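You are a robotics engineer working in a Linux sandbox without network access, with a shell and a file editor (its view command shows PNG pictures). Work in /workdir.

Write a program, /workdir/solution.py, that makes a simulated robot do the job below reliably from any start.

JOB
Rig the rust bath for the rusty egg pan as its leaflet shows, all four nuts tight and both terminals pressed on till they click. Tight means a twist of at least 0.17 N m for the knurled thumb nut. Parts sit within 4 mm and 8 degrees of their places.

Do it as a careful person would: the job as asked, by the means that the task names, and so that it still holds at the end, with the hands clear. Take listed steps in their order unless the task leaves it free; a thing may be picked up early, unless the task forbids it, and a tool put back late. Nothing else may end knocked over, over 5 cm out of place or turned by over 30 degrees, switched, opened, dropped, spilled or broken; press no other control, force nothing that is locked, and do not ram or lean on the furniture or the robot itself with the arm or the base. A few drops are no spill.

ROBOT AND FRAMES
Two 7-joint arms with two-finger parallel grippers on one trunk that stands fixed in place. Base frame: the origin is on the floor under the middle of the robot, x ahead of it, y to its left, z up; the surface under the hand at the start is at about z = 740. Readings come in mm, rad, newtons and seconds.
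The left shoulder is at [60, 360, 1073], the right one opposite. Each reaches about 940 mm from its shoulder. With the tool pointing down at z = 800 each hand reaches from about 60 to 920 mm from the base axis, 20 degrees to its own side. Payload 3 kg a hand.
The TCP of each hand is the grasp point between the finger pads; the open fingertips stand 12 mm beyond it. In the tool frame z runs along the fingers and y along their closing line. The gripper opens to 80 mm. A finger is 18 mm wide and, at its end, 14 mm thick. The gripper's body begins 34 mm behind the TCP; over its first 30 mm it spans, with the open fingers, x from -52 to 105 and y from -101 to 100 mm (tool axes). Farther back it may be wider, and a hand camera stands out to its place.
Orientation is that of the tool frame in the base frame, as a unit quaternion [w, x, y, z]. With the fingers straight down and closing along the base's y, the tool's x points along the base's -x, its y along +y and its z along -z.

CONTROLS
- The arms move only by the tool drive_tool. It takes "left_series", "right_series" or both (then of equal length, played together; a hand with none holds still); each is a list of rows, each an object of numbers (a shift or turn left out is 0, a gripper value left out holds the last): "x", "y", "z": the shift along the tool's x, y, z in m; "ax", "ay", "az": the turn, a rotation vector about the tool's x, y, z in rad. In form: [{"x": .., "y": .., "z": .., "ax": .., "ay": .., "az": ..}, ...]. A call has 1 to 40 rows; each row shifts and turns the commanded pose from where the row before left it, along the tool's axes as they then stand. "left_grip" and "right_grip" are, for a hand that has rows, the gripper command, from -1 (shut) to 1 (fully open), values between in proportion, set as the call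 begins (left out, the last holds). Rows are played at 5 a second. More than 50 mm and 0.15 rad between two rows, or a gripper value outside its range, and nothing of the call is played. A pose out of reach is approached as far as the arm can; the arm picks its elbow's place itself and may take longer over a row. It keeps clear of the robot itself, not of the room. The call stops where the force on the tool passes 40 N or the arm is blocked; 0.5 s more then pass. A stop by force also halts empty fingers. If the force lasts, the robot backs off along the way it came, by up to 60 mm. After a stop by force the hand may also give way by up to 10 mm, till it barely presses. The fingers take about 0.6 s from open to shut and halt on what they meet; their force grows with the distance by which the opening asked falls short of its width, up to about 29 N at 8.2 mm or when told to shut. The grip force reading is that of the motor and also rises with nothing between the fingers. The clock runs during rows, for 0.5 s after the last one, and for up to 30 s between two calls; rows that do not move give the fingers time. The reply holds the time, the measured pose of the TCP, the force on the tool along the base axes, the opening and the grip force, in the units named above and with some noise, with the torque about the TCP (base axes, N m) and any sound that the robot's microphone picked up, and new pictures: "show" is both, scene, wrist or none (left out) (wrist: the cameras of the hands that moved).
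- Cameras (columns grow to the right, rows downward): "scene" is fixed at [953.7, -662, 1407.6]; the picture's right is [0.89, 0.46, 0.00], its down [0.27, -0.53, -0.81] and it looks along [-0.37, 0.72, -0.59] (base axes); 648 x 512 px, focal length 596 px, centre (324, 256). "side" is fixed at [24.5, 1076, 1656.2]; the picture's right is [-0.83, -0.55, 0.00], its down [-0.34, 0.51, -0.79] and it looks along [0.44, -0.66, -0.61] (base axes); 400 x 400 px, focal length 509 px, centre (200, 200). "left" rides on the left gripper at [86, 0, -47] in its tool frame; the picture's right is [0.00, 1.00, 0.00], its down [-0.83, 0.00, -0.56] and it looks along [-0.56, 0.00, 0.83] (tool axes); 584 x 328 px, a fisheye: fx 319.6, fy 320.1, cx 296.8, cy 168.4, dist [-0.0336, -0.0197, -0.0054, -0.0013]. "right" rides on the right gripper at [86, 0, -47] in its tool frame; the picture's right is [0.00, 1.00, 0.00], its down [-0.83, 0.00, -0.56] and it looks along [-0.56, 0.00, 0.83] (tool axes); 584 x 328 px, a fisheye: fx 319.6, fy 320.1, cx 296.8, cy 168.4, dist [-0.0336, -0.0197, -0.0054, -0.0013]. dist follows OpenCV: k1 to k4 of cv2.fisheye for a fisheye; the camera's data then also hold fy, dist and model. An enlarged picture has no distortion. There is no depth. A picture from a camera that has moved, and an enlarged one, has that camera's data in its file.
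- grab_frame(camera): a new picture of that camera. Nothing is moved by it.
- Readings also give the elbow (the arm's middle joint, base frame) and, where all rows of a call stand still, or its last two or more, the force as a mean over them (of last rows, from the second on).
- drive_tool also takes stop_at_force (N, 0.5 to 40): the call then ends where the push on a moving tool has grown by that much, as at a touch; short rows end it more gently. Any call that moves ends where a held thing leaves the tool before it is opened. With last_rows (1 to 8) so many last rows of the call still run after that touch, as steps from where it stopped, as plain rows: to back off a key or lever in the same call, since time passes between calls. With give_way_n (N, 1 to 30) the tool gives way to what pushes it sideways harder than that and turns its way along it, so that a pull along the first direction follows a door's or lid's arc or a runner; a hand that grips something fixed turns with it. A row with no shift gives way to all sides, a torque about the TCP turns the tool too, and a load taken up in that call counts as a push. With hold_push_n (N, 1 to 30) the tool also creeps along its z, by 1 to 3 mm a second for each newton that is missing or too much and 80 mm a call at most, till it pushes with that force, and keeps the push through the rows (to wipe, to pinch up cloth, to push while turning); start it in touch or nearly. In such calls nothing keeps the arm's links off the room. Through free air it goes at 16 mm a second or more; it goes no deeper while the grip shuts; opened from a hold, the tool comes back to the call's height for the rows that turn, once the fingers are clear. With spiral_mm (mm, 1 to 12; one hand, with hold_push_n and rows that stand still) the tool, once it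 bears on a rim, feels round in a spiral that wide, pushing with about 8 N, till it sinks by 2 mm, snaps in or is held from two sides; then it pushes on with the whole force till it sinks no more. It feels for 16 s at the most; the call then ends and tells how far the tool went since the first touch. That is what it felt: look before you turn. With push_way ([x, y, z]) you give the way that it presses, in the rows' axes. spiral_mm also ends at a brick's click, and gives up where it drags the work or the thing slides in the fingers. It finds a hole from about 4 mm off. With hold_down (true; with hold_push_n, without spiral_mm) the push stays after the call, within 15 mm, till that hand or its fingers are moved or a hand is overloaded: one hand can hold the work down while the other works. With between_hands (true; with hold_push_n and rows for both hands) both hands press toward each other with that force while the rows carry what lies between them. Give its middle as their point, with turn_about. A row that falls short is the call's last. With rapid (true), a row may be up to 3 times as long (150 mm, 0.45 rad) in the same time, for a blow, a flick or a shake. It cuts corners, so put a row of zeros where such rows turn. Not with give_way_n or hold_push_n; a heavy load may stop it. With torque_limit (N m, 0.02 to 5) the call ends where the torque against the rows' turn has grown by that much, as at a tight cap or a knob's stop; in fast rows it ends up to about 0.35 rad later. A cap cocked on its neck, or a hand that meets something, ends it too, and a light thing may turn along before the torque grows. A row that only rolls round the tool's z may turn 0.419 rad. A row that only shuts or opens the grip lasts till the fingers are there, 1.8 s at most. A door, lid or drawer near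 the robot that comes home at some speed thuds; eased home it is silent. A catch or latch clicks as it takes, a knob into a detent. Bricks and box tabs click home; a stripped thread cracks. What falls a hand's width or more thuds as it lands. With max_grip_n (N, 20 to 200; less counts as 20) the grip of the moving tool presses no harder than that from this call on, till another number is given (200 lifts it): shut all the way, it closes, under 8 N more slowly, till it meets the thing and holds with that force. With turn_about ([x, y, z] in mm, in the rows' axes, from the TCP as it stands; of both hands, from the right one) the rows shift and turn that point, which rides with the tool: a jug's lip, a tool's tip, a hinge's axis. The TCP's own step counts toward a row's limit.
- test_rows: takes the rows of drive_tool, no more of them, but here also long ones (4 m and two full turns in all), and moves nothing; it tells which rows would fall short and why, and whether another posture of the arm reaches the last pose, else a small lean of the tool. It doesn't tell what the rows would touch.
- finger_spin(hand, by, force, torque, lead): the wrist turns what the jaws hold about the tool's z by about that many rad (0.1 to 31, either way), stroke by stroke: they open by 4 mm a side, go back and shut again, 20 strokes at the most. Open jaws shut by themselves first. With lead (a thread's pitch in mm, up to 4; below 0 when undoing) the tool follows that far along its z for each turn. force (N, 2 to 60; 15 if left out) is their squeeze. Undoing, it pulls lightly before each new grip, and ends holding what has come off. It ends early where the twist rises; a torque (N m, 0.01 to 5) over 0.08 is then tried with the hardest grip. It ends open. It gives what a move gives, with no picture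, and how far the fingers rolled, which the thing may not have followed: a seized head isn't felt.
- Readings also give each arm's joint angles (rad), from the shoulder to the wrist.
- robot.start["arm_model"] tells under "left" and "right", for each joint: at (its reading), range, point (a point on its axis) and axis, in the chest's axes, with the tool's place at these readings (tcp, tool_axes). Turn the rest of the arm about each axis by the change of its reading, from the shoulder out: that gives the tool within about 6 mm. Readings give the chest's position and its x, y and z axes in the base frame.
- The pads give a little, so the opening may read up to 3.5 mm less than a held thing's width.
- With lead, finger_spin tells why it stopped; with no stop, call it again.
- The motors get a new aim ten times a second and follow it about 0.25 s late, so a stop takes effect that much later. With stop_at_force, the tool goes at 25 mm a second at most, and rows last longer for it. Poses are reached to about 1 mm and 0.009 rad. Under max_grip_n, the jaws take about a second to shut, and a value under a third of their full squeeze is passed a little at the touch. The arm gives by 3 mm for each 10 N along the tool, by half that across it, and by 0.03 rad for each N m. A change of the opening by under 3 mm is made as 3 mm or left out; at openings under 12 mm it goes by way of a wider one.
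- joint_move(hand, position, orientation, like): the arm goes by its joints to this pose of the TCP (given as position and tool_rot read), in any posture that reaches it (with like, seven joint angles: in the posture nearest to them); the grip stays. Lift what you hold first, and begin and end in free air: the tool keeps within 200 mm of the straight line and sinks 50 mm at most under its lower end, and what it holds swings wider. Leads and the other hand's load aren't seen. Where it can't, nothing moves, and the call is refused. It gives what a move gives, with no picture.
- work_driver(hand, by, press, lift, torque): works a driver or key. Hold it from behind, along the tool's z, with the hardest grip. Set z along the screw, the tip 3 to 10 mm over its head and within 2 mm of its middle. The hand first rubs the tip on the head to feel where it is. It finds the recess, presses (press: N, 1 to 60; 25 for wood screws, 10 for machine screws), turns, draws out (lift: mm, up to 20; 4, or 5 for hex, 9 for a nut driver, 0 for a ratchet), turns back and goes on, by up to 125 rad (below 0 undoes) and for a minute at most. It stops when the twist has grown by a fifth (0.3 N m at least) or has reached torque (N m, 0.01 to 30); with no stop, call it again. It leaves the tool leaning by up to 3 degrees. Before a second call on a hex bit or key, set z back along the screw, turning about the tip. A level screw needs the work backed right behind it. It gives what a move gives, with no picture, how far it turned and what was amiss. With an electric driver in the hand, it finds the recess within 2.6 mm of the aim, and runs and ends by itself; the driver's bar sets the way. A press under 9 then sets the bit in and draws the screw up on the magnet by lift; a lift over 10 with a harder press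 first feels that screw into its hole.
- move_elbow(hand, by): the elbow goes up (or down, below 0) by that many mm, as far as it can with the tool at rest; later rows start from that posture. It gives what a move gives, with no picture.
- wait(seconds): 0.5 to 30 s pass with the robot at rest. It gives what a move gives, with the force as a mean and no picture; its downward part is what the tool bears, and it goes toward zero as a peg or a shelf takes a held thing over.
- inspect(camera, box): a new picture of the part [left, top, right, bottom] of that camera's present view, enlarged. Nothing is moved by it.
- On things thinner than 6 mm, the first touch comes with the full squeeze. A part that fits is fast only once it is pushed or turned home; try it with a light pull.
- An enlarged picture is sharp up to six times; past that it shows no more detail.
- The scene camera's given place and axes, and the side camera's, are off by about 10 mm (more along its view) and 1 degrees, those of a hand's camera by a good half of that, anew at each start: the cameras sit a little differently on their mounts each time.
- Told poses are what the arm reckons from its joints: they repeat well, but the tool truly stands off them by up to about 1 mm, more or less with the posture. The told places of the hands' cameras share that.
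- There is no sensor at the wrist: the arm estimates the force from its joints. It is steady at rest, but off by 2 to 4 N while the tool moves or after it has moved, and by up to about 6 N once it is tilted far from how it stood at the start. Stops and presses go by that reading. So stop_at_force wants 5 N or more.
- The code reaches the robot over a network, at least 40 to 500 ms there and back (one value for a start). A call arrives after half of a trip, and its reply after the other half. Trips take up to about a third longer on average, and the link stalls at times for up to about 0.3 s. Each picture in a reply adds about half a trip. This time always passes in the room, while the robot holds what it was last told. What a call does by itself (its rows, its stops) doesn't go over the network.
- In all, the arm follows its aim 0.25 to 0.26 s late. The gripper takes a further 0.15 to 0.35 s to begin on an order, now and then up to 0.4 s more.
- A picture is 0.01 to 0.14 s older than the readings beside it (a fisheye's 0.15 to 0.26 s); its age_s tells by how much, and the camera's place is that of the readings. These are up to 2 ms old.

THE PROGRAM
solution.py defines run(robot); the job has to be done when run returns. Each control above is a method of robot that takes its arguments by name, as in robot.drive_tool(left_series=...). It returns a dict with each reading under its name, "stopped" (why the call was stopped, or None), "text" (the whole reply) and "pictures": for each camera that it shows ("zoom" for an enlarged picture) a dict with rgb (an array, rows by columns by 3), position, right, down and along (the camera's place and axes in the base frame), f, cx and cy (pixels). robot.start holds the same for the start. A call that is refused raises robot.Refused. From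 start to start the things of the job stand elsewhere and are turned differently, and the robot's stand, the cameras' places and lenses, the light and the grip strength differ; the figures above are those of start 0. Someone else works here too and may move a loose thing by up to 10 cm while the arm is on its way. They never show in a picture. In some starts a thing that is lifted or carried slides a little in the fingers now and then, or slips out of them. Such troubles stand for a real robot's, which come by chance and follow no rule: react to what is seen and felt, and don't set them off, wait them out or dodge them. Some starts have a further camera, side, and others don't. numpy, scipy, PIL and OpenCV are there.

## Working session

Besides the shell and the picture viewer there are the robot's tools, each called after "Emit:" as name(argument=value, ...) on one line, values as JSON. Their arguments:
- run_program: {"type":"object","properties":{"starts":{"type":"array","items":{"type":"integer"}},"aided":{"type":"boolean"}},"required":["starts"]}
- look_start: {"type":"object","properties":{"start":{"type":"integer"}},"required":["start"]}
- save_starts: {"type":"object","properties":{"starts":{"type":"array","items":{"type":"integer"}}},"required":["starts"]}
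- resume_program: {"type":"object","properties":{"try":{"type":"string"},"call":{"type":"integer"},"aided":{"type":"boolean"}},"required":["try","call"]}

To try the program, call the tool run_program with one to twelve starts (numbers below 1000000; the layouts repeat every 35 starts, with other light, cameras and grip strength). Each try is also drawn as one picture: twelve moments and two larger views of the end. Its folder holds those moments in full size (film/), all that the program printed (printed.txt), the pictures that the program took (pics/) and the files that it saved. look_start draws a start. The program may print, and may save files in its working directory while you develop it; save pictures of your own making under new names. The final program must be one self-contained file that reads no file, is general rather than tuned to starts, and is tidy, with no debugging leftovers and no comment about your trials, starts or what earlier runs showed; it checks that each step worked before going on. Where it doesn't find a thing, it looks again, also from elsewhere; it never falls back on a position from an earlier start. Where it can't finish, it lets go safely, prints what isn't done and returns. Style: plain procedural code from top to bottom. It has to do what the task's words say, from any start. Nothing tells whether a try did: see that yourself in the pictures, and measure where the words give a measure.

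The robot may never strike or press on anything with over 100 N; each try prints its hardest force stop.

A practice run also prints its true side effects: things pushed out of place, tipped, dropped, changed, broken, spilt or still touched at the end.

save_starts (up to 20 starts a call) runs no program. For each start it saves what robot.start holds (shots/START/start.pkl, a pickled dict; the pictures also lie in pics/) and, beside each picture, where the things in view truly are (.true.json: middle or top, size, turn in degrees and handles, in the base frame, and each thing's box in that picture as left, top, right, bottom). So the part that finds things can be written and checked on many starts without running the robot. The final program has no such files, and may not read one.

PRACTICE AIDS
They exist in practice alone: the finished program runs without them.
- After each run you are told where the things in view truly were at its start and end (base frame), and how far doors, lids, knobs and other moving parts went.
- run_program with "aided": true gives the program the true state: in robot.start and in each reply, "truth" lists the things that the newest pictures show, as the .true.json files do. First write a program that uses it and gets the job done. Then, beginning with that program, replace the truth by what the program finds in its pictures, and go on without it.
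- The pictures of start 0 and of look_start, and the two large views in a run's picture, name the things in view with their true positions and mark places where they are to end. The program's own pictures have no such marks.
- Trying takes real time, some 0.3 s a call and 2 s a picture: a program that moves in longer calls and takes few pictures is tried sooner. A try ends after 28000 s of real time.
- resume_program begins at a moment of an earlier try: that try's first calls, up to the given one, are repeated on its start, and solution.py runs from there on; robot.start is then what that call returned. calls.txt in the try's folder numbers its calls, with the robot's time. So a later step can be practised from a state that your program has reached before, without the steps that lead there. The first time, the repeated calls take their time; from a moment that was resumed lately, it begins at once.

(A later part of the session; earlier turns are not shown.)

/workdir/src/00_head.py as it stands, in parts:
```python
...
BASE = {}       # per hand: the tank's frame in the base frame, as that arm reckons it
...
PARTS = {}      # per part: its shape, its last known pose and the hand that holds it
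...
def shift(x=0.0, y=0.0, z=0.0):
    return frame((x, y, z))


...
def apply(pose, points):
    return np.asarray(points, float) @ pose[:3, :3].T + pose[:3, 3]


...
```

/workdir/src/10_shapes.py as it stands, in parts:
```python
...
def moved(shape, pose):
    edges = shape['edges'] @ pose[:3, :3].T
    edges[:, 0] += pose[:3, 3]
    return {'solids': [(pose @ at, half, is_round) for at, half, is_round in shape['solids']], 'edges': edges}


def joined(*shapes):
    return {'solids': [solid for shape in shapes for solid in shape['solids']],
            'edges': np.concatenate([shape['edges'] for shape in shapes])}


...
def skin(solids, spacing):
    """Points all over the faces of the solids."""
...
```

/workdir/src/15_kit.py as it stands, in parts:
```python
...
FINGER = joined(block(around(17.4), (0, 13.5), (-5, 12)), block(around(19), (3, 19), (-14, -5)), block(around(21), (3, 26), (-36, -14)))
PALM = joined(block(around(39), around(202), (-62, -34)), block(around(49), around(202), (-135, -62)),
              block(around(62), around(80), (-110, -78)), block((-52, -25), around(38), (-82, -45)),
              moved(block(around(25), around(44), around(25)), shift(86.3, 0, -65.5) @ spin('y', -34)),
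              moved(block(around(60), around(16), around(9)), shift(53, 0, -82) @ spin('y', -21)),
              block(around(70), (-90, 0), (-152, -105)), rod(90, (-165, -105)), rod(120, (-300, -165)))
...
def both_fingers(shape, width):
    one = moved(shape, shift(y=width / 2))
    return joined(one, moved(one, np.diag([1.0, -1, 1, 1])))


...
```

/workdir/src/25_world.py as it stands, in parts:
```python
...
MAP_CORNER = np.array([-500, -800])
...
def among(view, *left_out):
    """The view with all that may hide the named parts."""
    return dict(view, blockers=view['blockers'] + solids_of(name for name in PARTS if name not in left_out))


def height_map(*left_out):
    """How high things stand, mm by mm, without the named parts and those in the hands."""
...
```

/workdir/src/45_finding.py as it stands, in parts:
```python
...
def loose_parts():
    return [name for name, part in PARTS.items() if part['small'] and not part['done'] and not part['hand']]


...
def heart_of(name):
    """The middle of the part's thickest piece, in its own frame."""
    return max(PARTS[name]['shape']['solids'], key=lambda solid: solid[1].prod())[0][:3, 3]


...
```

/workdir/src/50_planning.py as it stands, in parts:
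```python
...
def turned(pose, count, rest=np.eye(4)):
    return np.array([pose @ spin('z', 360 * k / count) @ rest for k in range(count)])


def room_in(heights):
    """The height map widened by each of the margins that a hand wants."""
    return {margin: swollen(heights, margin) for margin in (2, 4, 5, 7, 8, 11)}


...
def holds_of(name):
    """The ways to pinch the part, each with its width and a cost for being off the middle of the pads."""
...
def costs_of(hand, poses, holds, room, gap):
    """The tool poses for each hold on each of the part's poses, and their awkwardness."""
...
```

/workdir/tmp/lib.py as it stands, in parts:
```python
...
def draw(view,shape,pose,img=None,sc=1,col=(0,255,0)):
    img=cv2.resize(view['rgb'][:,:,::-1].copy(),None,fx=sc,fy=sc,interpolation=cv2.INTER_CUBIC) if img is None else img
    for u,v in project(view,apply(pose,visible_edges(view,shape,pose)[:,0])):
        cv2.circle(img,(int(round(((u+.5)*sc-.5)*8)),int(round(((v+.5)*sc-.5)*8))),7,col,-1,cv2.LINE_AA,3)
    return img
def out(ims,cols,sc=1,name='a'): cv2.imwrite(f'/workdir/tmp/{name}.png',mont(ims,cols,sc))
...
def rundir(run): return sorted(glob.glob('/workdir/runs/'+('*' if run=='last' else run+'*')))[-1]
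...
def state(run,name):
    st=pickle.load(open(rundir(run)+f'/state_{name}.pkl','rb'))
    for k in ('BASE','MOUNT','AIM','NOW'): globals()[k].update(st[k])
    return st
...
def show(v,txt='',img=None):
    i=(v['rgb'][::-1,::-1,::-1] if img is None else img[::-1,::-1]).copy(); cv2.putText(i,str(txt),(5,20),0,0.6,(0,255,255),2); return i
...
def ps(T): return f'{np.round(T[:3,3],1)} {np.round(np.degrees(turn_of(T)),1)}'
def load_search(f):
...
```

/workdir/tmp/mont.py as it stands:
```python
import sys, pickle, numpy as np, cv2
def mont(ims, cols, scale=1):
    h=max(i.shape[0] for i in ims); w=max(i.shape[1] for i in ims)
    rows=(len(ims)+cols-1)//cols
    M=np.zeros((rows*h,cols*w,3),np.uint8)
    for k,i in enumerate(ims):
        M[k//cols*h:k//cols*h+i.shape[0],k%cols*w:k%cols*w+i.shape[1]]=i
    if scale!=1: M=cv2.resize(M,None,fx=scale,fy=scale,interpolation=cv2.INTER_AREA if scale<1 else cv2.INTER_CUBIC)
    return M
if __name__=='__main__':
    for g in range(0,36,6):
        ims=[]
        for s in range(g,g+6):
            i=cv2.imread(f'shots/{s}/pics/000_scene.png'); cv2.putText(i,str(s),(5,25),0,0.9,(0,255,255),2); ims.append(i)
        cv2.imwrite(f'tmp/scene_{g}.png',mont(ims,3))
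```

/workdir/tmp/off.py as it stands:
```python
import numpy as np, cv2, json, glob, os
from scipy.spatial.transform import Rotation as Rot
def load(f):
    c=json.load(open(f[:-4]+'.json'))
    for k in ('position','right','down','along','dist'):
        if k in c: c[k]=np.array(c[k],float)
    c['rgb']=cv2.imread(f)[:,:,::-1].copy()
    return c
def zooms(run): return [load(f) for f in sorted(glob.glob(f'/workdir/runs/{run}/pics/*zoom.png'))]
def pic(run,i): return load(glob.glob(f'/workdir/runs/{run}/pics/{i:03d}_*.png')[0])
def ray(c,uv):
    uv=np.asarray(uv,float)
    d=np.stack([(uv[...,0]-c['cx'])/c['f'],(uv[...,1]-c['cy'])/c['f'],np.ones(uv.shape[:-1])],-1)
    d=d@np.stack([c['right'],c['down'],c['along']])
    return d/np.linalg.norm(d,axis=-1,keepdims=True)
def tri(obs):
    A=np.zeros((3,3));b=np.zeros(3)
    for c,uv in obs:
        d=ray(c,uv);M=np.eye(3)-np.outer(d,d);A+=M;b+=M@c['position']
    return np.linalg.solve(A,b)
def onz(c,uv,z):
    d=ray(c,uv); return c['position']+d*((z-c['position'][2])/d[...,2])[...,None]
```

```bash
cd /workdir && cat src/60_handling*; cat dev/hooks.py; cat build.py; cat tmp/tr.sh tmp/v.sh tmp/pl2.py
```

```text
# ---------------------------------------------------------------- taking parts and setting them down

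def lower(hand, *goals, force):
    """Goes down through the goals till something is felt, in short rows at the end."""
    if move(hand, *goals[:-1], shift(z=6) @ goals[-1], step=5, stop_at_force=force):
        move(hand, goals[-1], step=2, stop_at_force=force)


def grasp(name, hold, size, opening):
    part = PARTS[name]
    hand = part['taker']
    travel(hand, part['pose'] @ hold, opening, above=35)
    pivot = frame(apply(part['pose'], heart_of(name))) if part['small'] else part['pose']
    pose, quality = fit_part(name, [look(hand)], part['pose'], (1.5, 1.5, 0.2, *np.divide(part['sway'], 3), 0.015), pivot=pivot)
    if 0 < quality < 0.25:
        raise Trouble(f'the {name} is no longer where it was')
    goal = pose @ hold
    must_move(hand, shift(z=25) @ goal, goal, step=8, stop_at_force=10)
    set_opening(hand, 0)
    if abs(width(hand) - size) > 2.5:
        set_opening(hand, opening)
        raise Trouble(f'the {name} is not between the fingers')
    miss = (inv(tool(hand)) @ goal)[:3, 3] * [1, 0, 1]
    part.update(hand=hand, size=size, grip=frame(miss) @ inv(hold), pose=pose)


def lift(name):
    pose, hand = PARTS[name]['pose'], PARTS[name]['hand']
    must_move(hand, frame(45 * (pose[:3, 2] if tilt_of(pose) < 10 else np.array([0, 0, 1]))) @ aimed(hand), step=15)


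def drag(name):
    """Draws a part that the fingers can't get round into the open, with the shut fingertips on its top."""
    hand = PARTS[name]['taker']
    start, way = plan_drag(name)
    travel(hand, start, opening=0, above=15)
    if move(hand, shift(z=-6) @ start, step=3, stop_at_force=5):
        raise Trouble(f'the {name} is no longer where it was')
    pressed = shift(z=-2) @ tool(hand)
    move(hand, pressed, frame(way) @ pressed, step=4)
    must_move(hand, shift(z=40) @ aimed(hand), step=15)
    PARTS[name]['pose'] = frame(way) @ PARTS[name]['pose']


def let_go(name):
    part = PARTS[name]
    hand, pose = part['hand'], pose_of(name)
    clear = shift(z=60) @ aimed(hand)
    set_opening(hand, part['size'] + LET_GO_GAP)
    part.update(hand=None, pose=pose)
    # After a press the commanded pose lies deep, and the first move falls short.
    if not move(hand, clear, step=15):
        must_move(hand, clear, step=15)


def regauge(name):
    """Measures with the hand's own camera how the held part sits in the fingers."""
    part = PARTS[name]
    now = tool(part['hand'])
    pivot = now @ frame(apply(part['grip'], heart_of(name)))
    pose, quality = fit_part(name, [look(part['hand'])], pose_of(name), (1, 0.2, 0.7, 0.002, 0.02, 0.002), pivot=pivot)
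    if quality > 0.3:
        part['grip'] = inv(now) @ pose


def put_down(name, target):
    """Sets the held part down at the pose, feeling about where it should sink into something and does not."""
    part = PARTS[name]
    hand = part['hand']
    points = apply(target, skin(part['shape']['solids'], 4))
    above = 8 - min(0, over(points, height_map()).min())
    travel(hand, target @ inv(part['grip']), above=above)
    regauge(name)
    goal = target @ inv(part['grip'])
    across = np.append(unit(goal[:2, 1]), 0)
    for along, aside in ((0, 0), (3, 0), (-3, 0), (0, 3), (0, -3), (6, 0), (-6, 0), (3, 3), (-3, 3), (3, -3), (-3, -3)):
        off = frame(along * np.cross(across, (0, 0, 1)) + aside * across)
        must_move(hand, shift(z=above) @ off @ goal, step=10)
        lower(hand, shift(z=-1.5) @ off @ goal, force=7)
        if goal[2, 3] + 4 < tool(hand)[2, 3] < goal[2, 3] + above - 20:
            lower(hand, off @ goal, force=16)
        if tool(hand)[2, 3] < goal[2, 3] + max(9, above / 4):
            return let_go(name)
        must_move(hand, at_height(aimed(hand), goal[2, 3] + above), step=10)
    raise Trouble(f'the {name} does not go down where it is to stand')


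def lay_aside(name):
    """Sets the held part down on a free spot, as it is held."""
    pose = pose_of(name)
    points = apply(pose, skin(PARTS[name]['shape']['solids'], 4))
    foot = np.append(points[:, :2].mean(0), points[:, 2].min())
    others = [apply(PARTS[other]['pose'], heart_of(other)) for other in loose_parts() if PARTS[other]['pose'] is not None]
    spot = max((spot for spot in ROOMY_SPOTS if spot[2] == 0), key=lambda spot: min([norm(other - spot) for other in others] + [60]))
    put_down(name, frame(spot - foot) @ pose)


# ---------------------------------------------------------------- seating parts on the tank

def registered(view):
    """The view with the arm's error taken out, by where it shows the tank."""
    tank, _ = fit_part('tank', [view], PARTS['tank']['pose'], (0.8, 0.8, 0.8, 0, 0, 0.003), (2.5, 1.5, 1, 1), on_tank(shift(z=RIM)))
    error = on_tank(inv(tank))
    return dict(view, pose=error @ view['pose'], error=error)


def watch_tank(hand):
    """Puts the idle hand where its camera sees the work on the tank."""
    for yaw in (65, 80, 95):
        goal = on_tank(viewpoint((0, 0, 185), 400, -SIDE[hand] * yaw, 25))
        if norm(aimed(hand)[:3, 3] - goal[:3, 3]) < 5:
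            return
        if reachable(hand, *route(hand, aimed(hand), goal)):
            return travel(hand, goal, opening=80)
    raise Trouble(f'the {hand} hand cannot get a view of the tank')


def work_views(name, hand):
    """The working hand's picture and, for a large part, the idle hand's."""
    views = [look(hand)] + ([] if PARTS[name]['small'] else [look_at(OTHER[hand], name, pose_of(name))])
    return [registered(view) for view in views]


def gauge(name):
    """Measures how the held part sits in the fingers. Gives the views and the arm's error against the tank."""
    part = PARTS[name]
    views = work_views(name, part['hand'])
    true_tool = views[0]['error'] @ tool(part['hand'])
    spread = (1.5, 0.3, 1, 0.004, 0.03, 0.004) if part['small'] else (3, 0.4, 3, 0.004, 0.05, 0.004)
    pose, quality = fit_part(name, views, true_tool @ part['grip'], spread, pivot=true_tool)
    part['grip'] = inv(true_tool) @ pose
    return views, views[0]['error']


def refit(name, views):
    """Measures anew where a seated part stands in its play. Gives how it is off its seat."""
    part = PARTS[name]
    pose, quality = fit_part(name, views, part['pose'], (0.5, 0.5, 0.2, 0.006, 0.006, 0.01), (3, 2, 1, 1))
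    if quality > 0.3:
        part['pose'] = pose
    return part['pose'] @ inv(on_tank(part['seat']))


def way_in(name, seat, views):
    """The poses that the part has to pass, from just over its seat down."""
    part = PARTS[name]
    if part['base']:
        seat = frame(apply(refit(part['base'], views), seat[:3, 3]) - seat[:3, 3]) @ seat
    hover = shift(z=part['entry']) @ seat
    if name != 'bridge':
        return [hover, seat]
    handle = apply(PARTS['tank']['pose'], (0, 0, 188))
    hover = shift(*(apply(refit('pan', views), handle) - handle)[:2]) @ hover
    return [hover, shift(z=-25) @ hover, shift(z=25) @ seat, seat]


def line_up(name, seat):
    """Brings the held part over its seat. Gives the tool's goals from there down."""
    part = PARTS[name]
    hand = part['hand']
    for _ in range(4):
        views, error = gauge(name)
        poses = [inv(error) @ pose for pose in way_in(name, seat, views)]
        off = apart(part['shape'], pose_of(name), at_height(poses[0], pose_of(name)[2, 3]))
        must_move(hand, poses[0] @ inv(part['grip']), step=10)
        if off < 4:
            break
    steady = aimed(hand)
    steady[:3, 3] = -tool(hand)[:3, :3] @ part['grip'][:3, 3]
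    return [frame(pose[:3, 3]) @ steady for pose in poses]


def lower_onto(name, target):
    """Lowers the held part into its seat, but for the way that it is screwed or pressed. Gives the seat as it now stands."""
    part = PARTS[name]
    hand, proud, seat = part['hand'], part['proud'], inv(PARTS['tank']['pose']) @ target
    for forces in ((8, 14), (14, 18, 18)):
        travel(hand, on_tank(seat) @ inv(part['grip']), above=part['entry'] + 5)
        if not part['small']:
            watch_tank(OTHER[hand])
        for force in forces:
            goals = line_up(name, on_tank(seat))
            lower(hand, *goals[:-1], shift(z=proud - 2.5) @ goals[-1], force=force)
            _, error = gauge(name)
            if is_home(name, error @ pose_of(name), on_tank(seat), proud):
                return on_tank(seat)
            must_move(hand, at_height(aimed(hand), goals[0][2, 3]), step=10)
        follow_tank(hand)
    raise Trouble(f'the {name} does not go down onto its seat')


def screw_down(name):
    hand = PARTS[name]['hand']
    for _ in range(6):
        reply = call('finger_spin', hand=hand, by=31, force=15, torque=0.27, lead=1.0)
        AIM[hand] = told_pose(hand)
        if 'rose to the torque' in reply['text']:
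            return True
    return False


def press_on(name):
    hand = PARTS[name]['hand']
    for force in (27, 30):
        call('drive_tool', **{hand + '_series': [{'z': 0.0}] * 15}, hold_push_n=force)
        AIM[hand] = told_pose(hand)
        if any('snap' in sound or 'click' in sound for sound in SOUNDS):
            return True
    return False


def is_home(name, pose, seat, proud):
    """Whether the part stands in its seat, but for `proud` mm."""
    part = PARTS[name]
    turn_free = part['turns'] > 4
    off = norm((pose - seat)[:2, 3]) + tilt_of(pose) / 2 if turn_free else apart(part['shape'], pose, at_height(seat, pose[2, 3]))
    return off < 4 and -2.5 < pose[2, 3] - seat[2, 3] < proud + 2


def fasten(name, seat):
    """Makes the part fast on its seat, lets go of it and looks whether it sits there."""
    part = PARTS[name]
    hand = part['hand']
    fast = screw_down(name) if 'nut' in name else press_on(name) if 'cap' in name else True
    let_go(name)
    part['pose'] = seat
    pose, quality = fit_part(name, work_views(name, hand), seat, (1.5, 1.5, 1, 0.02, 0.02, 0.02))
    if not (fast and quality > 0.35 and is_home(name, pose, seat, 0)):
        raise Trouble(f'the {name} does not sit fast on its seat')
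    part.update(pose=pose, done=True)


# ================= DEV HOOKS =================
import pickle as _pk, base64 as _b64, traceback as _tb, time as _time
np.set_printoptions(suppress=True, linewidth=200, precision=2)
_LOG = []; _N = [0]; _K = [0]
_STD = ('time_s', 'left_', 'right_', 'chest ')
_F = open('log.txt', 'w')
def P(*a):
    print(f'[{_N[0]}]', *a, file=_F, flush=True)
def SAY(*a):
    P(*a); print(f'[{_N[0]}]', *a)
def ps(T):
    return f'{np.round(T[:3,3],1)} {np.round(np.degrees(turn_of(T)),1)}'
_call0 = call
def call(control, **a):
    _N[0] += 1
    r = _call0(control, **a)
    rec = {k: v for k, v in r.items() if k not in ('pictures', 'text', 'truth')}
    rec['text'] = r.get('text')
    rec['pictures'] = {c: {k: v for k, v in p.items() if k != 'rgb'} for c, p in (r.get('pictures') or {}).items()}
    _LOG.append((_N[0], control, {k: v for k, v in a.items() if not k.endswith('series')}, rec))
    extra = [l for l in (r.get('text') or '').split('\n') if l and not l.startswith(_STD) and 'joints allow' not in l and not l.startswith(('stops so far','hardest press')) and control!='move_elbow']
    if control not in ('inspect', 'test_rows', 'grab_frame') and extra and DEV.get('verbose', 1):
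        P('  >', control, ' | '.join(extra).replace("the force on the tool changed by as much as was asked; the commanded pose now lies on the row's line, as far along as the tool got", 'touch')[:400])
    return r
def overlay(views, shape, pose, guess=None, tag=''):
    ims = []
    for view in views:
        img = view['rgb'][:, :, ::-1].copy()
        for T, col in ((guess, (255, 0, 255)), (pose, (0, 255, 0))):
            if T is None: continue
            e = visible_edges(view, shape, T)
            for u, v in project(view, apply(T, e[:, 0])):
                cv2.circle(img, (int(round(u * 8)), int(round(v * 8))), 7, col, -1, cv2.LINE_AA, 3)
        img = img[::-1, ::-1].copy()
        cv2.putText(img, f'{_N[0]} {tag}', (5, 20), 0, 0.6, (0, 255, 255), 2)
        ims.append(img)
    _K[0] += 1
    for i, img in enumerate(ims):
        cv2.imwrite(f'ov_{_N[0]:04d}_{_K[0]:03d}_{i}.jpg', img, [1, 88])
def checkpoint(name):
    state = dict(AIM=AIM, BASE=BASE, MOUNT=MOUNT, TINT=TINT, NOW={k: v for k, v in NOW.items() if k not in ('truth', 'arm_model')},
                 PARTS={n: {k: v for k, v in p.items() if k not in ('shape', 'kind')} for n, p in PARTS.items()}, N=_N[0],
                 lens={h: {k: v for k, v in l.items() if k not in ('rgb', 'smooth')} for h, l in LINK['lens'].items()})
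    _pk.dump(state, open(f'state_{name}.pkl', 'wb'))
    P('=== checkpoint', name, 't', NOW.get('time_s'))
def restore(robot):
    state = _pk.loads(_b64.b64decode(DEV['state']))
    AIM.update(state['AIM']); BASE.update(state['BASE']); MOUNT.update(state['MOUNT']); NOW.update(state['NOW'])
    if 'lay_out_kit' in globals(): lay_out_kit()
    for n, p in state['PARTS'].items():
        if n in PARTS:
            PARTS[n].update({k: p[k] for k in ('pose', 'hand', 'grip', 'size', 'done', 'taker') if k in p})
            if 'seated' in p: PARTS[n]['done'] = p['seated']
    for n in loose_parts(): PARTS[n]['stand'] = PARTS['post']['pose'] @ inv(POST_TOP) @ PARTS[n]['stand']
    TINT.update(state.get('TINT') or DEV['tint'])
    _N[0] = state['N']; LINK.update(robot=robot, lens=state['lens'])
    NOW.update({k: v for k, v in robot.start.items() if k != 'pictures'})
def truth_of(name):
    """nearest true thing of that kind: centre in the tank frame by the true origin"""
    return None
if 'fit_part' in globals():
    _fp0 = fit_part
    def fit_part(name, views, guess, spread, *a, **k):
        import sys as _s
        T, q = _fp0(name, views, guess, spread, *a, **k)
        who = _s._getframe(1).f_code.co_name
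        piv = k.get('pivot'); piv = guess if piv is None else piv
        if who == 'refined' and _s._getframe(2).f_code.co_name != 'examine' or name == 'tank': return T, q
        if not DEV.get('quiet'):
            P(f'{who}: {name} q={q:.2f} {ps(T)} d={ps(inv(piv) @ T @ inv(guess) @ piv)}', *[ps(v['error']) for v in views if 'error' in v])
        if q < DEV.get('ovq', 0): overlay([among(v, name) for v in views], PARTS[name]['shape'], T, guess, f'{name} {q:.2f}')
        return T, q

_sp0 = search_pose
def search_pose(name, views, place):
    T, c, q = _sp0(name, views, place)
    P(f'search: {name} cover={c:.2f} q={q:.2f} heart={np.round(apply(T, heart_of(name)), 1)} axis={np.round(T[:3, 2], 2)} from={np.round(place)}')
    if DEV.get('ovs', 1): overlay([among(v, name) for v in views], PARTS[name]['shape'], T, None, f'{name} c{c:.2f} q{q:.2f}')
    _pk.dump(dict(name=name, place=place, result=T, poses={n: (p['pose'], p['done']) for n, p in PARTS.items()},
                  views=[dict({k: x for k, x in v.items() if k != 'smooth'}, rgb=cv2.imencode('.png', v['rgb'])[1]) for v in views]), open(f'search_{_N[0]:04d}.pkl', 'wb'))
    return T, c, q
_si0 = sightings
def sightings(name, views):
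    r = _si0(name, views)
    P('sightings', name, *[np.round(apply(T, heart_of(name))) for T in r])
    return r
_plan0=plan
def plan(name,gap):
    t=_time.process_time(); w=_plan0(name,gap); part=PARTS[name]
    if not w: P('NO PLAN',name,gap)
    if w: P('PLAN',name,part['taker'],'size',w[1],'seat' if w[4] else np.round(w[3][:3,3]),'pick',ps(part['pose']@w[0]),'lean',round(180-tilt_of(part['pose']@w[0])),round(180-tilt_of(w[3]@w[0])),f'{_time.process_time()-t:.1f}s')
    return w
_pd0=plan_drag
def plan_drag(name):
    s,w=_pd0(name); P('DRAG',name,ps(s),'lean',round(180-tilt_of(s)),w); return s,w
_lg0=let_go
def let_go(name):
    h=PARTS[name]['hand']; P('let go',name,ps(pose_of(name)),'lean',round(180-tilt_of(tool(h))),'w',width(h),'F',NOW[h+'_ft_force']); _lg0(name)
_adv0=advance
def advance(name):
    P('--- advance',name,'t',NOW['time_s'])
    try: _adv0(name)
    except Trouble as e: P('TROUBLE',e); raise
_ft0=follow_tank
def follow_tank(hand):
    _ft0(hand); P('follow_tank',ps(PARTS['tank']['pose']))
_in0=install
def install(name):
    _in0(name); checkpoint(name.replace(' ',''))
#!/usr/bin/env python3
"""build.py final | build.py dev [exp.py] [resume RUN STAGE] [k=v]"""
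import sys, glob, base64, pickle
src = '\n\n'.join(open(f).read() for f in sorted(glob.glob('/workdir/src/*.py')))
a = sys.argv[1:]
if a[0] == 'dev':
    DEV = {}
    if 'resume' in a:
        i = a.index('resume'); run = sorted(glob.glob(f'/workdir/runs/{a[i+1]}*'))[-1]
        raw = open(glob.glob(f'{run}/**/state_{a[i+2]}.pkl', recursive=True)[0], 'rb').read()
        DEV.update(state=base64.b64encode(raw).decode(), stage=a[i+2])
        if 'TINT' not in pickle.loads(raw):
            g = {}; exec(open('/workdir/tmp/lib.py').read(), g); r = a[i+1]
            g['state'](r, 'tank'); g['lay_out_kit'](); S = g['shots'](r); ns = sorted(S)
            DEV['tint'] = {h: [float(t) for t in g['board_tint'](h, [g['getview'](S, n) for n in k])] for h, k in (('left', ns[:4]), ('right', ns[4:8]))}
        print('try', run.split('/')[-1], 'call', pickle.loads(raw)['N'])
    DEV.update({s.split('=')[0]: eval(s.split('=')[1]) for s in a if '=' in s})
    src += open('/workdir/dev/hooks.py').read() + f'\nDEV = {DEV!r}\n'
    for s in a:
        if s.endswith('.py'): src += '\n' + open('/workdir/dev/' + s).read()
    src += open('/workdir/dev/tail.py').read()
compile(src, 'solution.py', 'exec')
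open('/workdir/solution.py', 'w').write(src)
#!/bin/bash
# tr.sh RUN [before] : context of each trouble
grep -v -E -e refined -e '===' -e 'move_elbow' /workdir/runs/$1*/log.txt | sed -E 's/ +/ /g; s/-0\. /0 /g; s/\. / /g; s/\.\]/]/g; s/\[ /[/g; s/ \]/]/g; s/drive_tool //' | grep -B${2:-5} -A${3:-0} -E 'TROUBLE|NO PLAN|Traceback' | cut -c1-${W:-190}
#!/bin/bash
# v.sh RUN from [to] [extra grep -v]
awk -F'[][]' -v a=$2 -v b=${3:-99999} '$2>=a && $2<=b || $2==""' /workdir/runs/$1*/log.txt | grep -v -E -e refined -e '===' -e "${4:-zzz}" | sed -E 's/ +/ /g; s/-0\. /0 /g; s/\. / /g; s/\.\]/]/g; s/\[ /[/g; s/ \]/]/g; s/drive_tool //' | cut -c1-${W:-130}
exec(open('/workdir/tmp/lib.py').read())
def world(run,stage):
    st=state(run,stage); lay_out_kit()
    for n,p in st['PARTS'].items():
        if n in PARTS: PARTS[n].update({k:p[k] for k in ('pose','done','taker','stand') if k in p})
    TINT.update(st.get('TINT',{}))
```

```bash
cd /workdir && cat tmp/lib.py tmp/pl.py tmp/ed.py dev/tail.py; for s in 38 46 41; do echo "=== $s"; tmp/tr.sh 025_start$s 3 | head -40; done
```

```text
# offline: load all src modules + drawing helpers
import sys,glob,os,json,pickle,time
sys.path.insert(0,'/workdir/tmp')
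for _f in sorted(glob.glob('/workdir/src/*.py')): exec(compile(open(_f).read(),_f,'exec'))
from mont import mont
from off import load,zooms,pic
np.set_printoptions(suppress=True,linewidth=200,precision=2)
def draw(view,shape,pose,img=None,sc=1,col=(0,255,0)):
    img=cv2.resize(view['rgb'][:,:,::-1].copy(),None,fx=sc,fy=sc,interpolation=cv2.INTER_CUBIC) if img is None else img
    for u,v in project(view,apply(pose,visible_edges(view,shape,pose)[:,0])):
        cv2.circle(img,(int(round(((u+.5)*sc-.5)*8)),int(round(((v+.5)*sc-.5)*8))),7,col,-1,cv2.LINE_AA,3)
    return img
def out(ims,cols,sc=1,name='a'): cv2.imwrite(f'/workdir/tmp/{name}.png',mont(ims,cols,sc))
def origin(s):
    b=[t for f in glob.glob(f'/workdir/shots/{s}/pics/000_*.true.json') for t in json.load(open(f))['things'] if 'bridge' in t['name']][0]['centre']
    return np.array([b[0]-127,b[1]-275,752])
def rundir(run): return sorted(glob.glob('/workdir/runs/'+('*' if run=='last' else run+'*')))[-1]
def shots(run):
    """call number -> (picture dict, readings)"""
    d=rundir(run); L=pickle.load(open(d+'/log.pkl','rb')); fs=sorted(glob.glob(d+'/pics/*_zoom.png'),key=lambda f:int(os.path.basename(f).split('_')[0]))
    R={};now={};k=0; fs=[f for f in fs if not os.path.basename(f).startswith('000_')]
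    fs=fs[max(0,len(fs)-sum(c=='inspect' for _,c,_,_ in L)):]
    for n,c,a,r in L:
        now={**now,**r}
        if c=='inspect' and k<len(fs): R[n]=(fs[k],r['pictures']['zoom'],a['camera'],now); k+=1
    return R
def state(run,name):
    st=pickle.load(open(rundir(run)+f'/state_{name}.pkl','rb'))
    for k in ('BASE','MOUNT','AIM','NOW'): globals()[k].update(st[k])
    return st
def getview(S,n):
    f,p,h,now=S[n]; NOW.update(now)
    return make_view(dict(p,rgb=cv2.imread(f)[:,:,::-1].copy()),h)
def show(v,txt='',img=None):
    i=(v['rgb'][::-1,::-1,::-1] if img is None else img[::-1,::-1]).copy(); cv2.putText(i,str(txt),(5,20),0,0.6,(0,255,255),2); return i
def plane(view,o,a,b,ra,rb,res,step=5,lab=10):
    s=np.arange(ra[0],ra[1],res)+res/2;t=np.arange(rb[1],rb[0],-res)-res/2
    P=np.array(o,float)+s[None,:,None]*np.array(a)+t[:,None,None]*np.array(b)
    uv=project(view,P).astype(np.float32)
    img=cv2.remap(view['rgb'][:,:,::-1].copy(),uv[...,0],uv[...,1],cv2.INTER_CUBIC)
    for k in np.arange(-1000,1000,step):
        c=int(round((k-ra[0])/res)); r=int(round((rb[1]-k)/res)); col=(0,255,255) if k%lab==0 else (255,255,255)
        if 0<=c<img.shape[1]:
            img[::5,c]=col
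            if k%lab==0: cv2.putText(img,str(int(k)),(c+2,12),0,0.4,(0,255,0),1)
        if 0<=r<img.shape[0]:
            img[r,::5]=col
            if k%lab==0: cv2.putText(img,str(int(k)),(0,r-2),0,0.4,(0,255,0),1)
    return img
def tri(obs):
    A=np.zeros((3,3));b=np.zeros(3)
    for v,uv in obs:
        d=rays(v,uv);M=np.eye(3)-np.outer(d,d);A+=M;b+=M@v['pose'][:3,3]
    return np.linalg.solve(A,b)
def fitdims(views,make,dims,pose,spread,dspread,reaches=(4,3,2,1.5,1,1)):
    """alternate pose fit and least squares on dims (edge points matched by index)"""
    dims=np.array(dims,float); sp=np.r_[spread,dspread]
    for reach in reaches:
        sh=make(*dims); F=[]
        for v in views:
            e=visible_edges(v,sh,pose)
            if len(e): F.append((v,e,search_edges(v,e,pose,reach)))
        def miss(y):
            T=pose@frame(y[:3],y[3:6]); s2=make(*(dims+y[6:])); r=[]
            for v,e,(sp_,ac,sc,w) in F:
                big=dict(v,blockers=[]); e2=visible_edges(big,s2,pose)
                d=((e[:,None,0]-e2[None,:,0])**2).sum(2)+((e[:,None,2:]-e2[None,:,2:])**2).sum((2,3))*4
                j=d.argmin(1); pts=np.where((d.min(1)<0.05)[:,None],e2[j,0],e[:,0])
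                r.append(((project(v,apply(T,pts))-sp_)*ac).sum(1)/sc)
            return np.concatenate(r)
        w=np.concatenate([f[2][3] for f in F]); m=miss(sp*0)
        J=np.column_stack([(miss(np.eye(len(sp))[i]*sp[i]*.01)-m)*100 for i in range(len(sp))]); st=np.zeros(len(sp))
        for soft in (.6,.4,.25,.15,.15):
            nz=max(soft*reach,.12); t=w/(1+((m+J@st)/nz)**2)**2/(3*nz)**2
            st=-np.linalg.solve(J.T@(J*t[:,None])+np.eye(len(sp)),J.T@(t*m))
        y=st*sp; pose=pose@frame(y[:3],y[3:6]); dims=dims+y[6:]
    return pose,dims
def ps(T): return f'{np.round(T[:3,3],1)} {np.round(np.degrees(turn_of(T)),1)}'
def load_search(f):
    d=pickle.load(open(f,'rb')); lay_out_kit()
    for n,(p,dn) in d['poses'].items():
        if n in PARTS: PARTS[n].update(pose=p,done=dn)
    vs=[]
    for v in d['views']:
        rgb=cv2.imdecode(v['rgb'],1); vs.append(dict(v,rgb=rgb,smooth=cv2.GaussianBlur(np.sqrt(rgb.astype(np.float32)/255+0.01),(0,0),1.0)))
    return d,vs
# offline planner harness: pl.py RUN STAGE
exec(open('/workdir/tmp/lib.py').read())
def world(run,stage):
    st=state(run,stage); lay_out_kit()
    for n,p in st['PARTS'].items():
        if n in PARTS: PARTS[n].update({k:p[k] for k in ('pose','done','taker') if k in p})
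    TINT.update(st.get('TINT',{}))
def reachable(hand,*goals): return True
def route(*a): return []
def topview(name,tools=(),size=0,r=130,sc=2):
    c=apply(PARTS[name]['pose'],heart_of(name))[:2]; H=height_map(); o=np.rint(c-MAP_CORNER).astype(int)
    h=H[o[1]-r:o[1]+r,o[0]-r:o[0]+r]; img=cv2.applyColorMap(np.clip((h+14)*1.7,0,255).astype(np.uint8),cv2.COLORMAP_TURBO)
    img=cv2.resize(img,None,fx=sc,fy=sc,interpolation=cv2.INTER_NEAREST)
    for T in tools:
        for s in moved(joined(both_fingers(FINGER,size+GAP),PALM),T)['solids'][:12]:
            p=skin([s],5)[:,:2]; cv2.polylines(img,[cv2.convexHull(np.rint((p-MAP_CORNER-o+r)*sc).astype(np.int32))],True,(255,255,255),1)
    return img[::-1].copy()
if __name__=='__main__':
    world(sys.argv[1],sys.argv[2]); ims=[]
    for name in loose_parts():
        part=PARTS[name]; t=time.time()
        try:
            way=plan(name)
            if way is None:
                T,d=plan_drag(name); txt=f'{name} drag {np.round(d[:2])} lean {round(180-tilt_of(T))}'; print(txt,f'{time.time()-t:.1f}s')
                img=topview(name,[T],-GAP); cv2.putText(img,txt,(5,20),0,0.6,(255,255,255),2); ims.append(img)
                part['pose']=frame(d)@part['pose']; way=plan(name)
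            hold,size,targets,is_seat=way; T=part['pose']@hold
            txt=f"{name} {size} {'seat' if is_seat else np.round(targets[:3,3])} lean {round(180-tilt_of(T))}"
            img=topview(name,[T],size)
        except Trouble as e: txt=f'{name} NONE'; img=topview(name)
        print(txt,f'{time.time()-t:.1f}s'); cv2.putText(img,txt,(5,20),0,0.6,(255,255,255),2); ims.append(img)
        part['done']=True; part['pose']=part['seat']
    out(ims,4,.8)
def sub(p,*pairs):
    import glob
    p=glob.glob('/workdir/'+p+'*')[0]
    s=open(p).read()
    for a,b in pairs:
        assert a in s,(p,a)
        s=s.replace(a,b)
    open(p,'w').write(s)
def between(p,a,b,new):
    import glob
    p=glob.glob('/workdir/'+p+'*')[0]
    s=open(p).read(); i=s.index(a); j=s.index(b,i+1) if b else len(s)
    open(p,'w').write(s[:i]+new+s[j:])


_run0 = run
def run(robot):
    t0 = _time.process_time()
    try:
        _run0(robot)
    except Exception:
        P(_tb.format_exc()); print(_tb.format_exc()[-300:])
    finally:
        P('end; cpu', round(_time.process_time() - t0, 1), 't', NOW.get('time_s'))
        _pk.dump(_LOG, open('log.pkl', 'wb'))
=== 38
[233] sightings black cap [-114 -309 8]
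[233] sightings red cap [-74 -189 10]
[242] search: thermometer cover=0.33 q=0.50 heart=[244 -395.9 1.2] axis=[0.99 0.15 0] from=[245 -396 1]
[242] NO PLAN thermometer 9.0
[242] NO PLAN thermometer 6.0
[242] TROUBLE the right hand cannot get at the thermometer
--
[346] search: thermometer cover=0.31 q=0.29 heart=[80.3 -269.7 16.3] axis=[0.92 0.06 0.39] from=[78 -267 6]
[353] search: thermometer cover=0.44 q=0.27 heart=[-114.5 -310.2 13.7] axis=[0.54 -0.45 -0.71] from=[-114 -309 6]
[362] search: thermometer cover=0.38 q=0.48 heart=[244.2 -396.3 2.9] axis=[0.99 0.15 0] from=[244 -395 2]
[362] NO PLAN thermometer 9.0
[362] NO PLAN thermometer 6.0
[362] TROUBLE the right hand cannot get at the thermometer
[364] --- advance thermometer t 663.6
[373] search: thermometer cover=0.38 q=0.46 heart=[241.8 -393.1 7.6] axis=[0.99 0.15 0] from=[244 -396 3]
[373] NO PLAN thermometer 9.0
[373] NO PLAN thermometer 6.0
[373] TROUBLE the right hand cannot get at the thermometer
--
[409] sightings red cap [-74 -189 10]
[417] search: thermometer cover=0.41 q=0.30 heart=[-113.9 -308.4 11.4] axis=[0.55 -0.45 -0.7] from=[-115 -308 7]
[426] search: thermometer cover=0.39 q=0.40 heart=[244 -395.5 1.9] axis=[0.99 0.16 0] from=[244 -395 3]
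[426] NO PLAN thermometer 9.0
[426] NO PLAN thermometer 6.0
[426] TROUBLE the right hand cannot get at the thermometer
[428] --- advance thermometer t 817.9
[437] search: thermometer cover=0.33 q=0.48 heart=[244 -395.8 0.5] axis=[0.99 0.15 0] from=[244 -396 2]
[437] NO PLAN thermometer 9.0
[437] NO PLAN thermometer 6.0
[437] TROUBLE the right hand cannot get at the thermometer
[439] --- advance thermometer t 849.8
[448] search: thermometer cover=0.36 q=0.47 heart=[245.4 -396.3 1.4] axis=[0.99 0.14 0] from=[244 -396 1]
[448] NO PLAN thermometer 9.0
[448] NO PLAN thermometer 6.0
[448] TROUBLE the right hand cannot get at the thermometer
--
[486] sightings black cap [-113 -309 8]
[486] sightings red cap [-75 -190 11]
[495] search: thermometer cover=0.35 q=0.49 heart=[243.9 -395.7 1.1] axis=[0.99 0.15 0] from=[244 -395 2]
[495] NO PLAN thermometer 9.0
=== 46
[241] sightings red cap [-127 -408 -2]
[248] search: thermometer cover=0.27 q=0.28 heart=[85.5 -215.4 12.4] axis=[-0.18 -0.64 -0.75] from=[84 -216 10]
[256] search: thermometer cover=0.51 q=0.70 heart=[103.4 -170.5 11.4] axis=[-0.38 -0.92 0] from=[102 -174 13]
[256] NO PLAN thermometer 9.0
[256] NO PLAN thermometer 6.0
[256] TROUBLE the right hand cannot get at the thermometer
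[258] --- advance thermometer t 424.0
[267] search: thermometer cover=0.47 q=0.47 heart=[102.7 -172.6 13.4] axis=[-0.39 -0.92 0] from=[103 -170 11]
[267] NO PLAN thermometer 9.0
[267] NO PLAN thermometer 6.0
[267] TROUBLE the right hand cannot get at the thermometer
[269] --- advance thermometer t 457.7
[278] search: thermometer cover=0.50 q=0.76 heart=[103 -170.6 11.6] axis=[-0.39 -0.92 0] from=[103 -173 13]
[278] NO PLAN thermometer 9.0
[278] NO PLAN thermometer 6.0
[278] TROUBLE the right hand cannot get at the thermometer
[280] --- advance thermometer t 490.3
[289] search: thermometer cover=0.54 q=0.69 heart=[103.1 -170.5 11.1] axis=[-0.39 -0.92 0] from=[103 -171 12]
[289] NO PLAN thermometer 9.0
[289] NO PLAN thermometer 6.0
[289] TROUBLE the right hand cannot get at the thermometer
[291] --- advance thermometer t 524.0
[300] search: thermometer cover=0.51 q=0.74 heart=[103.2 -170.6 11.8] axis=[-0.38 -0.92 0] from=[103 -170 11]
[300] NO PLAN thermometer 9.0
[300] NO PLAN thermometer 6.0
[300] TROUBLE the right hand cannot get at the thermometer
[302] --- advance thermometer t 555.9
[311] search: thermometer cover=0.51 q=0.76 heart=[103.5 -170.8 11.8] axis=[-0.39 -0.92 0] from=[103 -171 12]
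[311] NO PLAN thermometer 9.0
[311] NO PLAN thermometer 6.0
[311] TROUBLE the right hand cannot get at the thermometer
[313] --- advance thermometer t 588.6
[322] search: thermometer cover=0.51 q=0.77 heart=[102.9 -170.6 11.7] axis=[-0.39 -0.92 0] from=[103 -171 12]
[322] NO PLAN thermometer 9.0
[322] NO PLAN thermometer 6.0
[322] TROUBLE the right hand cannot get at the thermometer
=== 41
[590] fasten: nut 4 q=0.86 [-58.1 -90.1 152.6] [0.1 -0.3 60] d=[-0.2 0 0.6] [-0.1 -0.3 0] [0.2 -0.4 -0.1] [0 0 0]
[590] --- advance black cap t 1702.3
[599] search: black cap cover=0.84 q=0.82 heart=[95.7 -162.4 8.4] axis=[0.06 1 0] from=[96 -162 7]
[599] NO PLAN black cap 9.0
[599] NO PLAN black cap 6.0
[599] TROUBLE the right hand cannot get at the black cap
[601] --- advance black cap t 1737.2
[610] search: black cap cover=0.85 q=0.94 heart=[95.7 -162.3 8] axis=[0.05 1 0] from=[96 -162 8]
[610] NO PLAN black cap 9.0
[610] NO PLAN black cap 6.0
[610] TROUBLE the right hand cannot get at the black cap
[612] --- advance black cap t 1774.0
[621] search: black cap cover=0.84 q=0.80 heart=[95.7 -162.3 8.1] axis=[0.05 1 0] from=[96 -162 8]
[621] NO PLAN black cap 9.0
[621] NO PLAN black cap 6.0
[621] TROUBLE the right hand cannot get at the black cap
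[623] --- advance black cap t 1811.1
[632] search: black cap cover=0.84 q=0.85 heart=[95.6 -162.3 8.4] axis=[0.06 1 0] from=[96 -162 8]
[632] NO PLAN black cap 9.0
[632] NO PLAN black cap 6.0
[632] TROUBLE the right hand cannot get at the black cap
[634] --- advance black cap t 1847.0
[643] search: black cap cover=0.84 q=0.83 heart=[95.9 -162.3 8.6] axis=[0.06 1 0] from=[96 -162 8]
[643] NO PLAN black cap 9.0
[643] NO PLAN black cap 6.0
[643] TROUBLE the right hand cannot get at the black cap
[645] --- advance black cap t 1883.0
[654] search: black cap cover=0.85 q=0.94 heart=[95.7 -162.4 8.2] axis=[0.05 1 0] from=[96 -162 9]
[654] NO PLAN black cap 9.0
[654] NO PLAN black cap 6.0
[654] TROUBLE the right hand cannot get at the black cap
[656] --- advance black cap t 1919.8
[665] search: black cap cover=0.84 q=0.84 heart=[95.6 -162.2 8.2] axis=[0.06 1 0] from=[96 -162 8]
[665] NO PLAN black cap 9.0
[665] NO PLAN black cap 6.0
[665] TROUBLE the right hand cannot get at the black cap
```

```bash
cd /workdir && cat > tmp/sh.py <<'E'
# sh.py RUN:call ... : show the close-ups of the searches
exec(open('/workdir/tmp/lib.py').read())
ims=[]
for a in sys.argv[1:]:
    r,n=a.split(':'); d,vs=load_search(rundir(r)+f'/search_{int(n):04d}.pkl')
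    for v in vs: ims.append(show(v,a,draw(among(v,d['name']),PARTS[d['name']]['shape'],d['result'])))
out(ims,4 if len(ims)>6 else 3 if len(ims)==6 else 2,0.62)
E
python3 tmp/sh.py 025_start38:242 025_start46:256 025_start41:599; ls runs/025_start38 | head -30; ls runs/025_start38/film | head -20
```

```text
calls.txt
film
film.png
log.pkl
log.txt
pics
printed.txt
search_0242.pkl
search_0253.pkl
search_0289.pkl
search_0296.pkl
search_0303.pkl
search_0310.pkl
search_0346.pkl
search_0353.pkl
search_0362.pkl
search_0373.pkl
search_0382.pkl
search_0417.pkl
search_0426.pkl
search_0437.pkl
search_0448.pkl
search_0459.pkl
search_0495.pkl
solution.py
state_anode1.pkl
state_anode2.pkl
state_anode3.pkl
state_anode4.pkl
state_bridge.pkl
00_0s.png
01_44s.png
02_66s.png
03_105s.png
04_156s.png
05_222s.png
06_280s.png
07_409s.png
08_578s.png
09_774s.png
10_863s.png
11_994s.png
```

View /workdir/tmp/a.png

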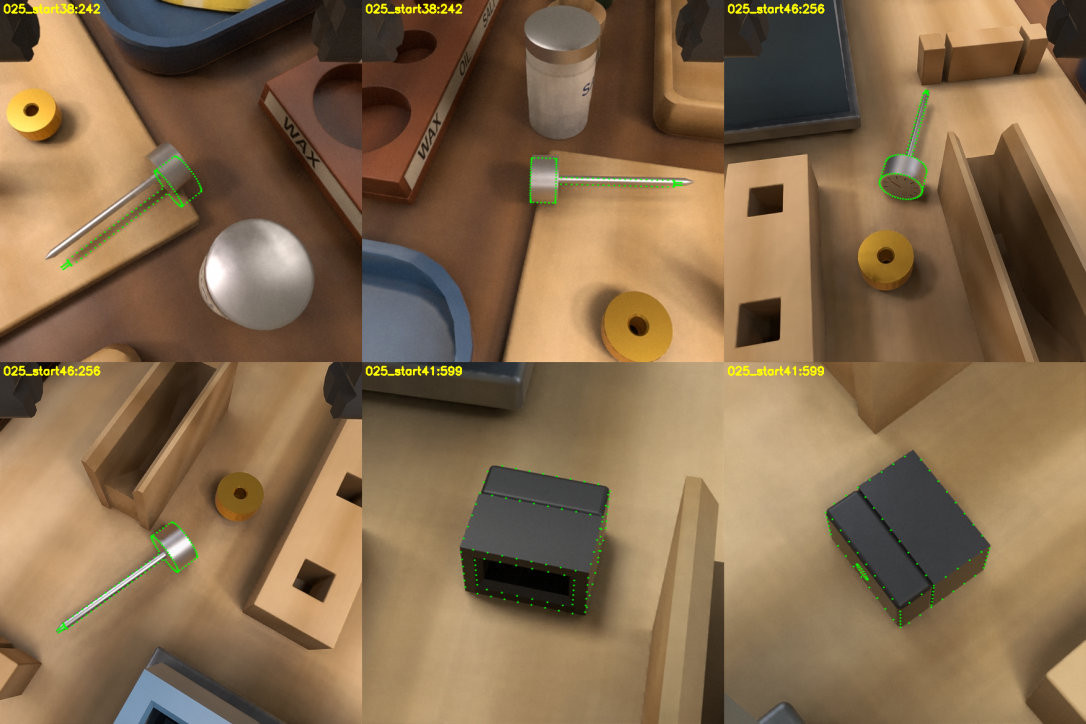

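```bash
cd /workdir && cat > tmp/pl3.py <<'E'
# planner harness from a search file: world(run, call)
exec(open('/workdir/tmp/lib.py').read())
def world(run,n):
    state(run,'bridge'); d,vs=load_search(rundir(run)+f'/search_{int(n):04d}.pkl'); PARTS[d['name']]['pose']=d['result']; PARTS[d['name']]['taker']='left' if apply(BASE['right'], d['place'])[1] > 150 else 'right'
    return d['name']
def reachable(hand,*goals): return True
def route(*a): return []
def park(h): pass
def topview(name,tools=(),size=0,r=150,sc=1.7,txt=''):
    c=apply(PARTS[name]['pose'],heart_of(name))[:2]; H=height_map(); o=np.rint(c-MAP_CORNER).astype(int)
    h=H[o[1]-r:o[1]+r,o[0]-r:o[0]+r]; img=cv2.applyColorMap(np.clip((h+14)*1.7,0,255).astype(np.uint8),cv2.COLORMAP_TURBO)
    img=cv2.resize(img,None,fx=sc,fy=sc,interpolation=cv2.INTER_NEAREST)
    for T in tools:
        for s in moved(joined(both_fingers(FINGER,size),PALM),T)['solids'][:12]:
            p=skin([s],5)[:,:2]; cv2.polylines(img,[cv2.convexHull(np.rint((p-MAP_CORNER-o+r)*sc).astype(np.int32))],True,(255,255,255),1)
    img=img[::-1].copy(); cv2.putText(img,txt,(5,20),0,0.5,(255,255,255),2); return img
E
cat > tmp/t1.py <<'E'
exec(open('/workdir/tmp/pl3.py').read())
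ims=[]
for r,n in (('025_start46',256),('025_start41',610),('025_start38',242)):
    name=world(r,n); part=PARTS[name]
    if '38' in r: part['pose']=shift(-6,0,11)@part['pose']
    print(r,name,ps(part['pose']),BASE['right'][:3,3])
    room=room_in(height_map(name)); holds=holds_of(name)
    tw=turned(part['pose'],90 if part['turns']>4 else part['turns'])
    tools,c=costs_of('right',tw,holds,room,6)
    print(' finite picks',np.isfinite(c).sum(),'of',c.size, 'no room',np.isfinite(costs_of('right',tw,holds,None,6)[1]).sum())
    i,j=np.unravel_index(c.argmin(),c.shape)
    ims.append(topview(name,[tools[i,j]] if np.isfinite(c.min()) else [],holds[i][1]+6,txt=f'{r} {c.min():.1f}'))
    print({n:np.round(apply(p['pose'],heart_of(n))) for n,p in PARTS.items() if n in loose_parts() and p['pose'] is not None})
out(ims,3,.75)
E
python3 tmp/t1.py
```

```text
025_start46 thermometer [ 131.8 -101.6   11.4] [ 88.7 -17.6 -17.6] [560.11  54.85 751.61]
 finite picks 0 of 81090 no room 4601
{'thermometer': array([ 103., -170.,   11.]), 'nut 1': array([ 131., -381.,    5.]), 'nut 2': array([  62., -398.,    6.]), 'nut 3': array([  87., -218.,   10.]), 'nut 4': array([ 202., -307.,    6.]), 'black cap': array([ -86., -381.,   13.]), 'red cap': array([-127., -408.,   -2.])}
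025_start41 black cap [  95.1 -173.6    8. ] [-67.   70.8  67.3] [461.23 154.21 752.21]
 finite picks 0 of 3456 no room 812
{'black cap': array([  96., -162.,    8.]), 'red cap': array([ -21., -153.,   14.])}
025_start38 thermometer [ 164.4 -407.    12.2] [65.  75.6 75.5] [509.64 154.63 751.99]
 finite picks 0 of 81090 no room 3600
{'thermometer': array([ 238., -396.,   12.]), 'nut 1': array([ 195., -328.,    5.]), 'nut 2': array([  82., -269.,   10.]), 'nut 3': array([ -32., -343.,    5.]), 'nut 4': array([ 121., -343.,    6.]), 'black cap': array([-114., -309.,    8.]), 'red cap': array([ -74., -189.,   10.])}
```

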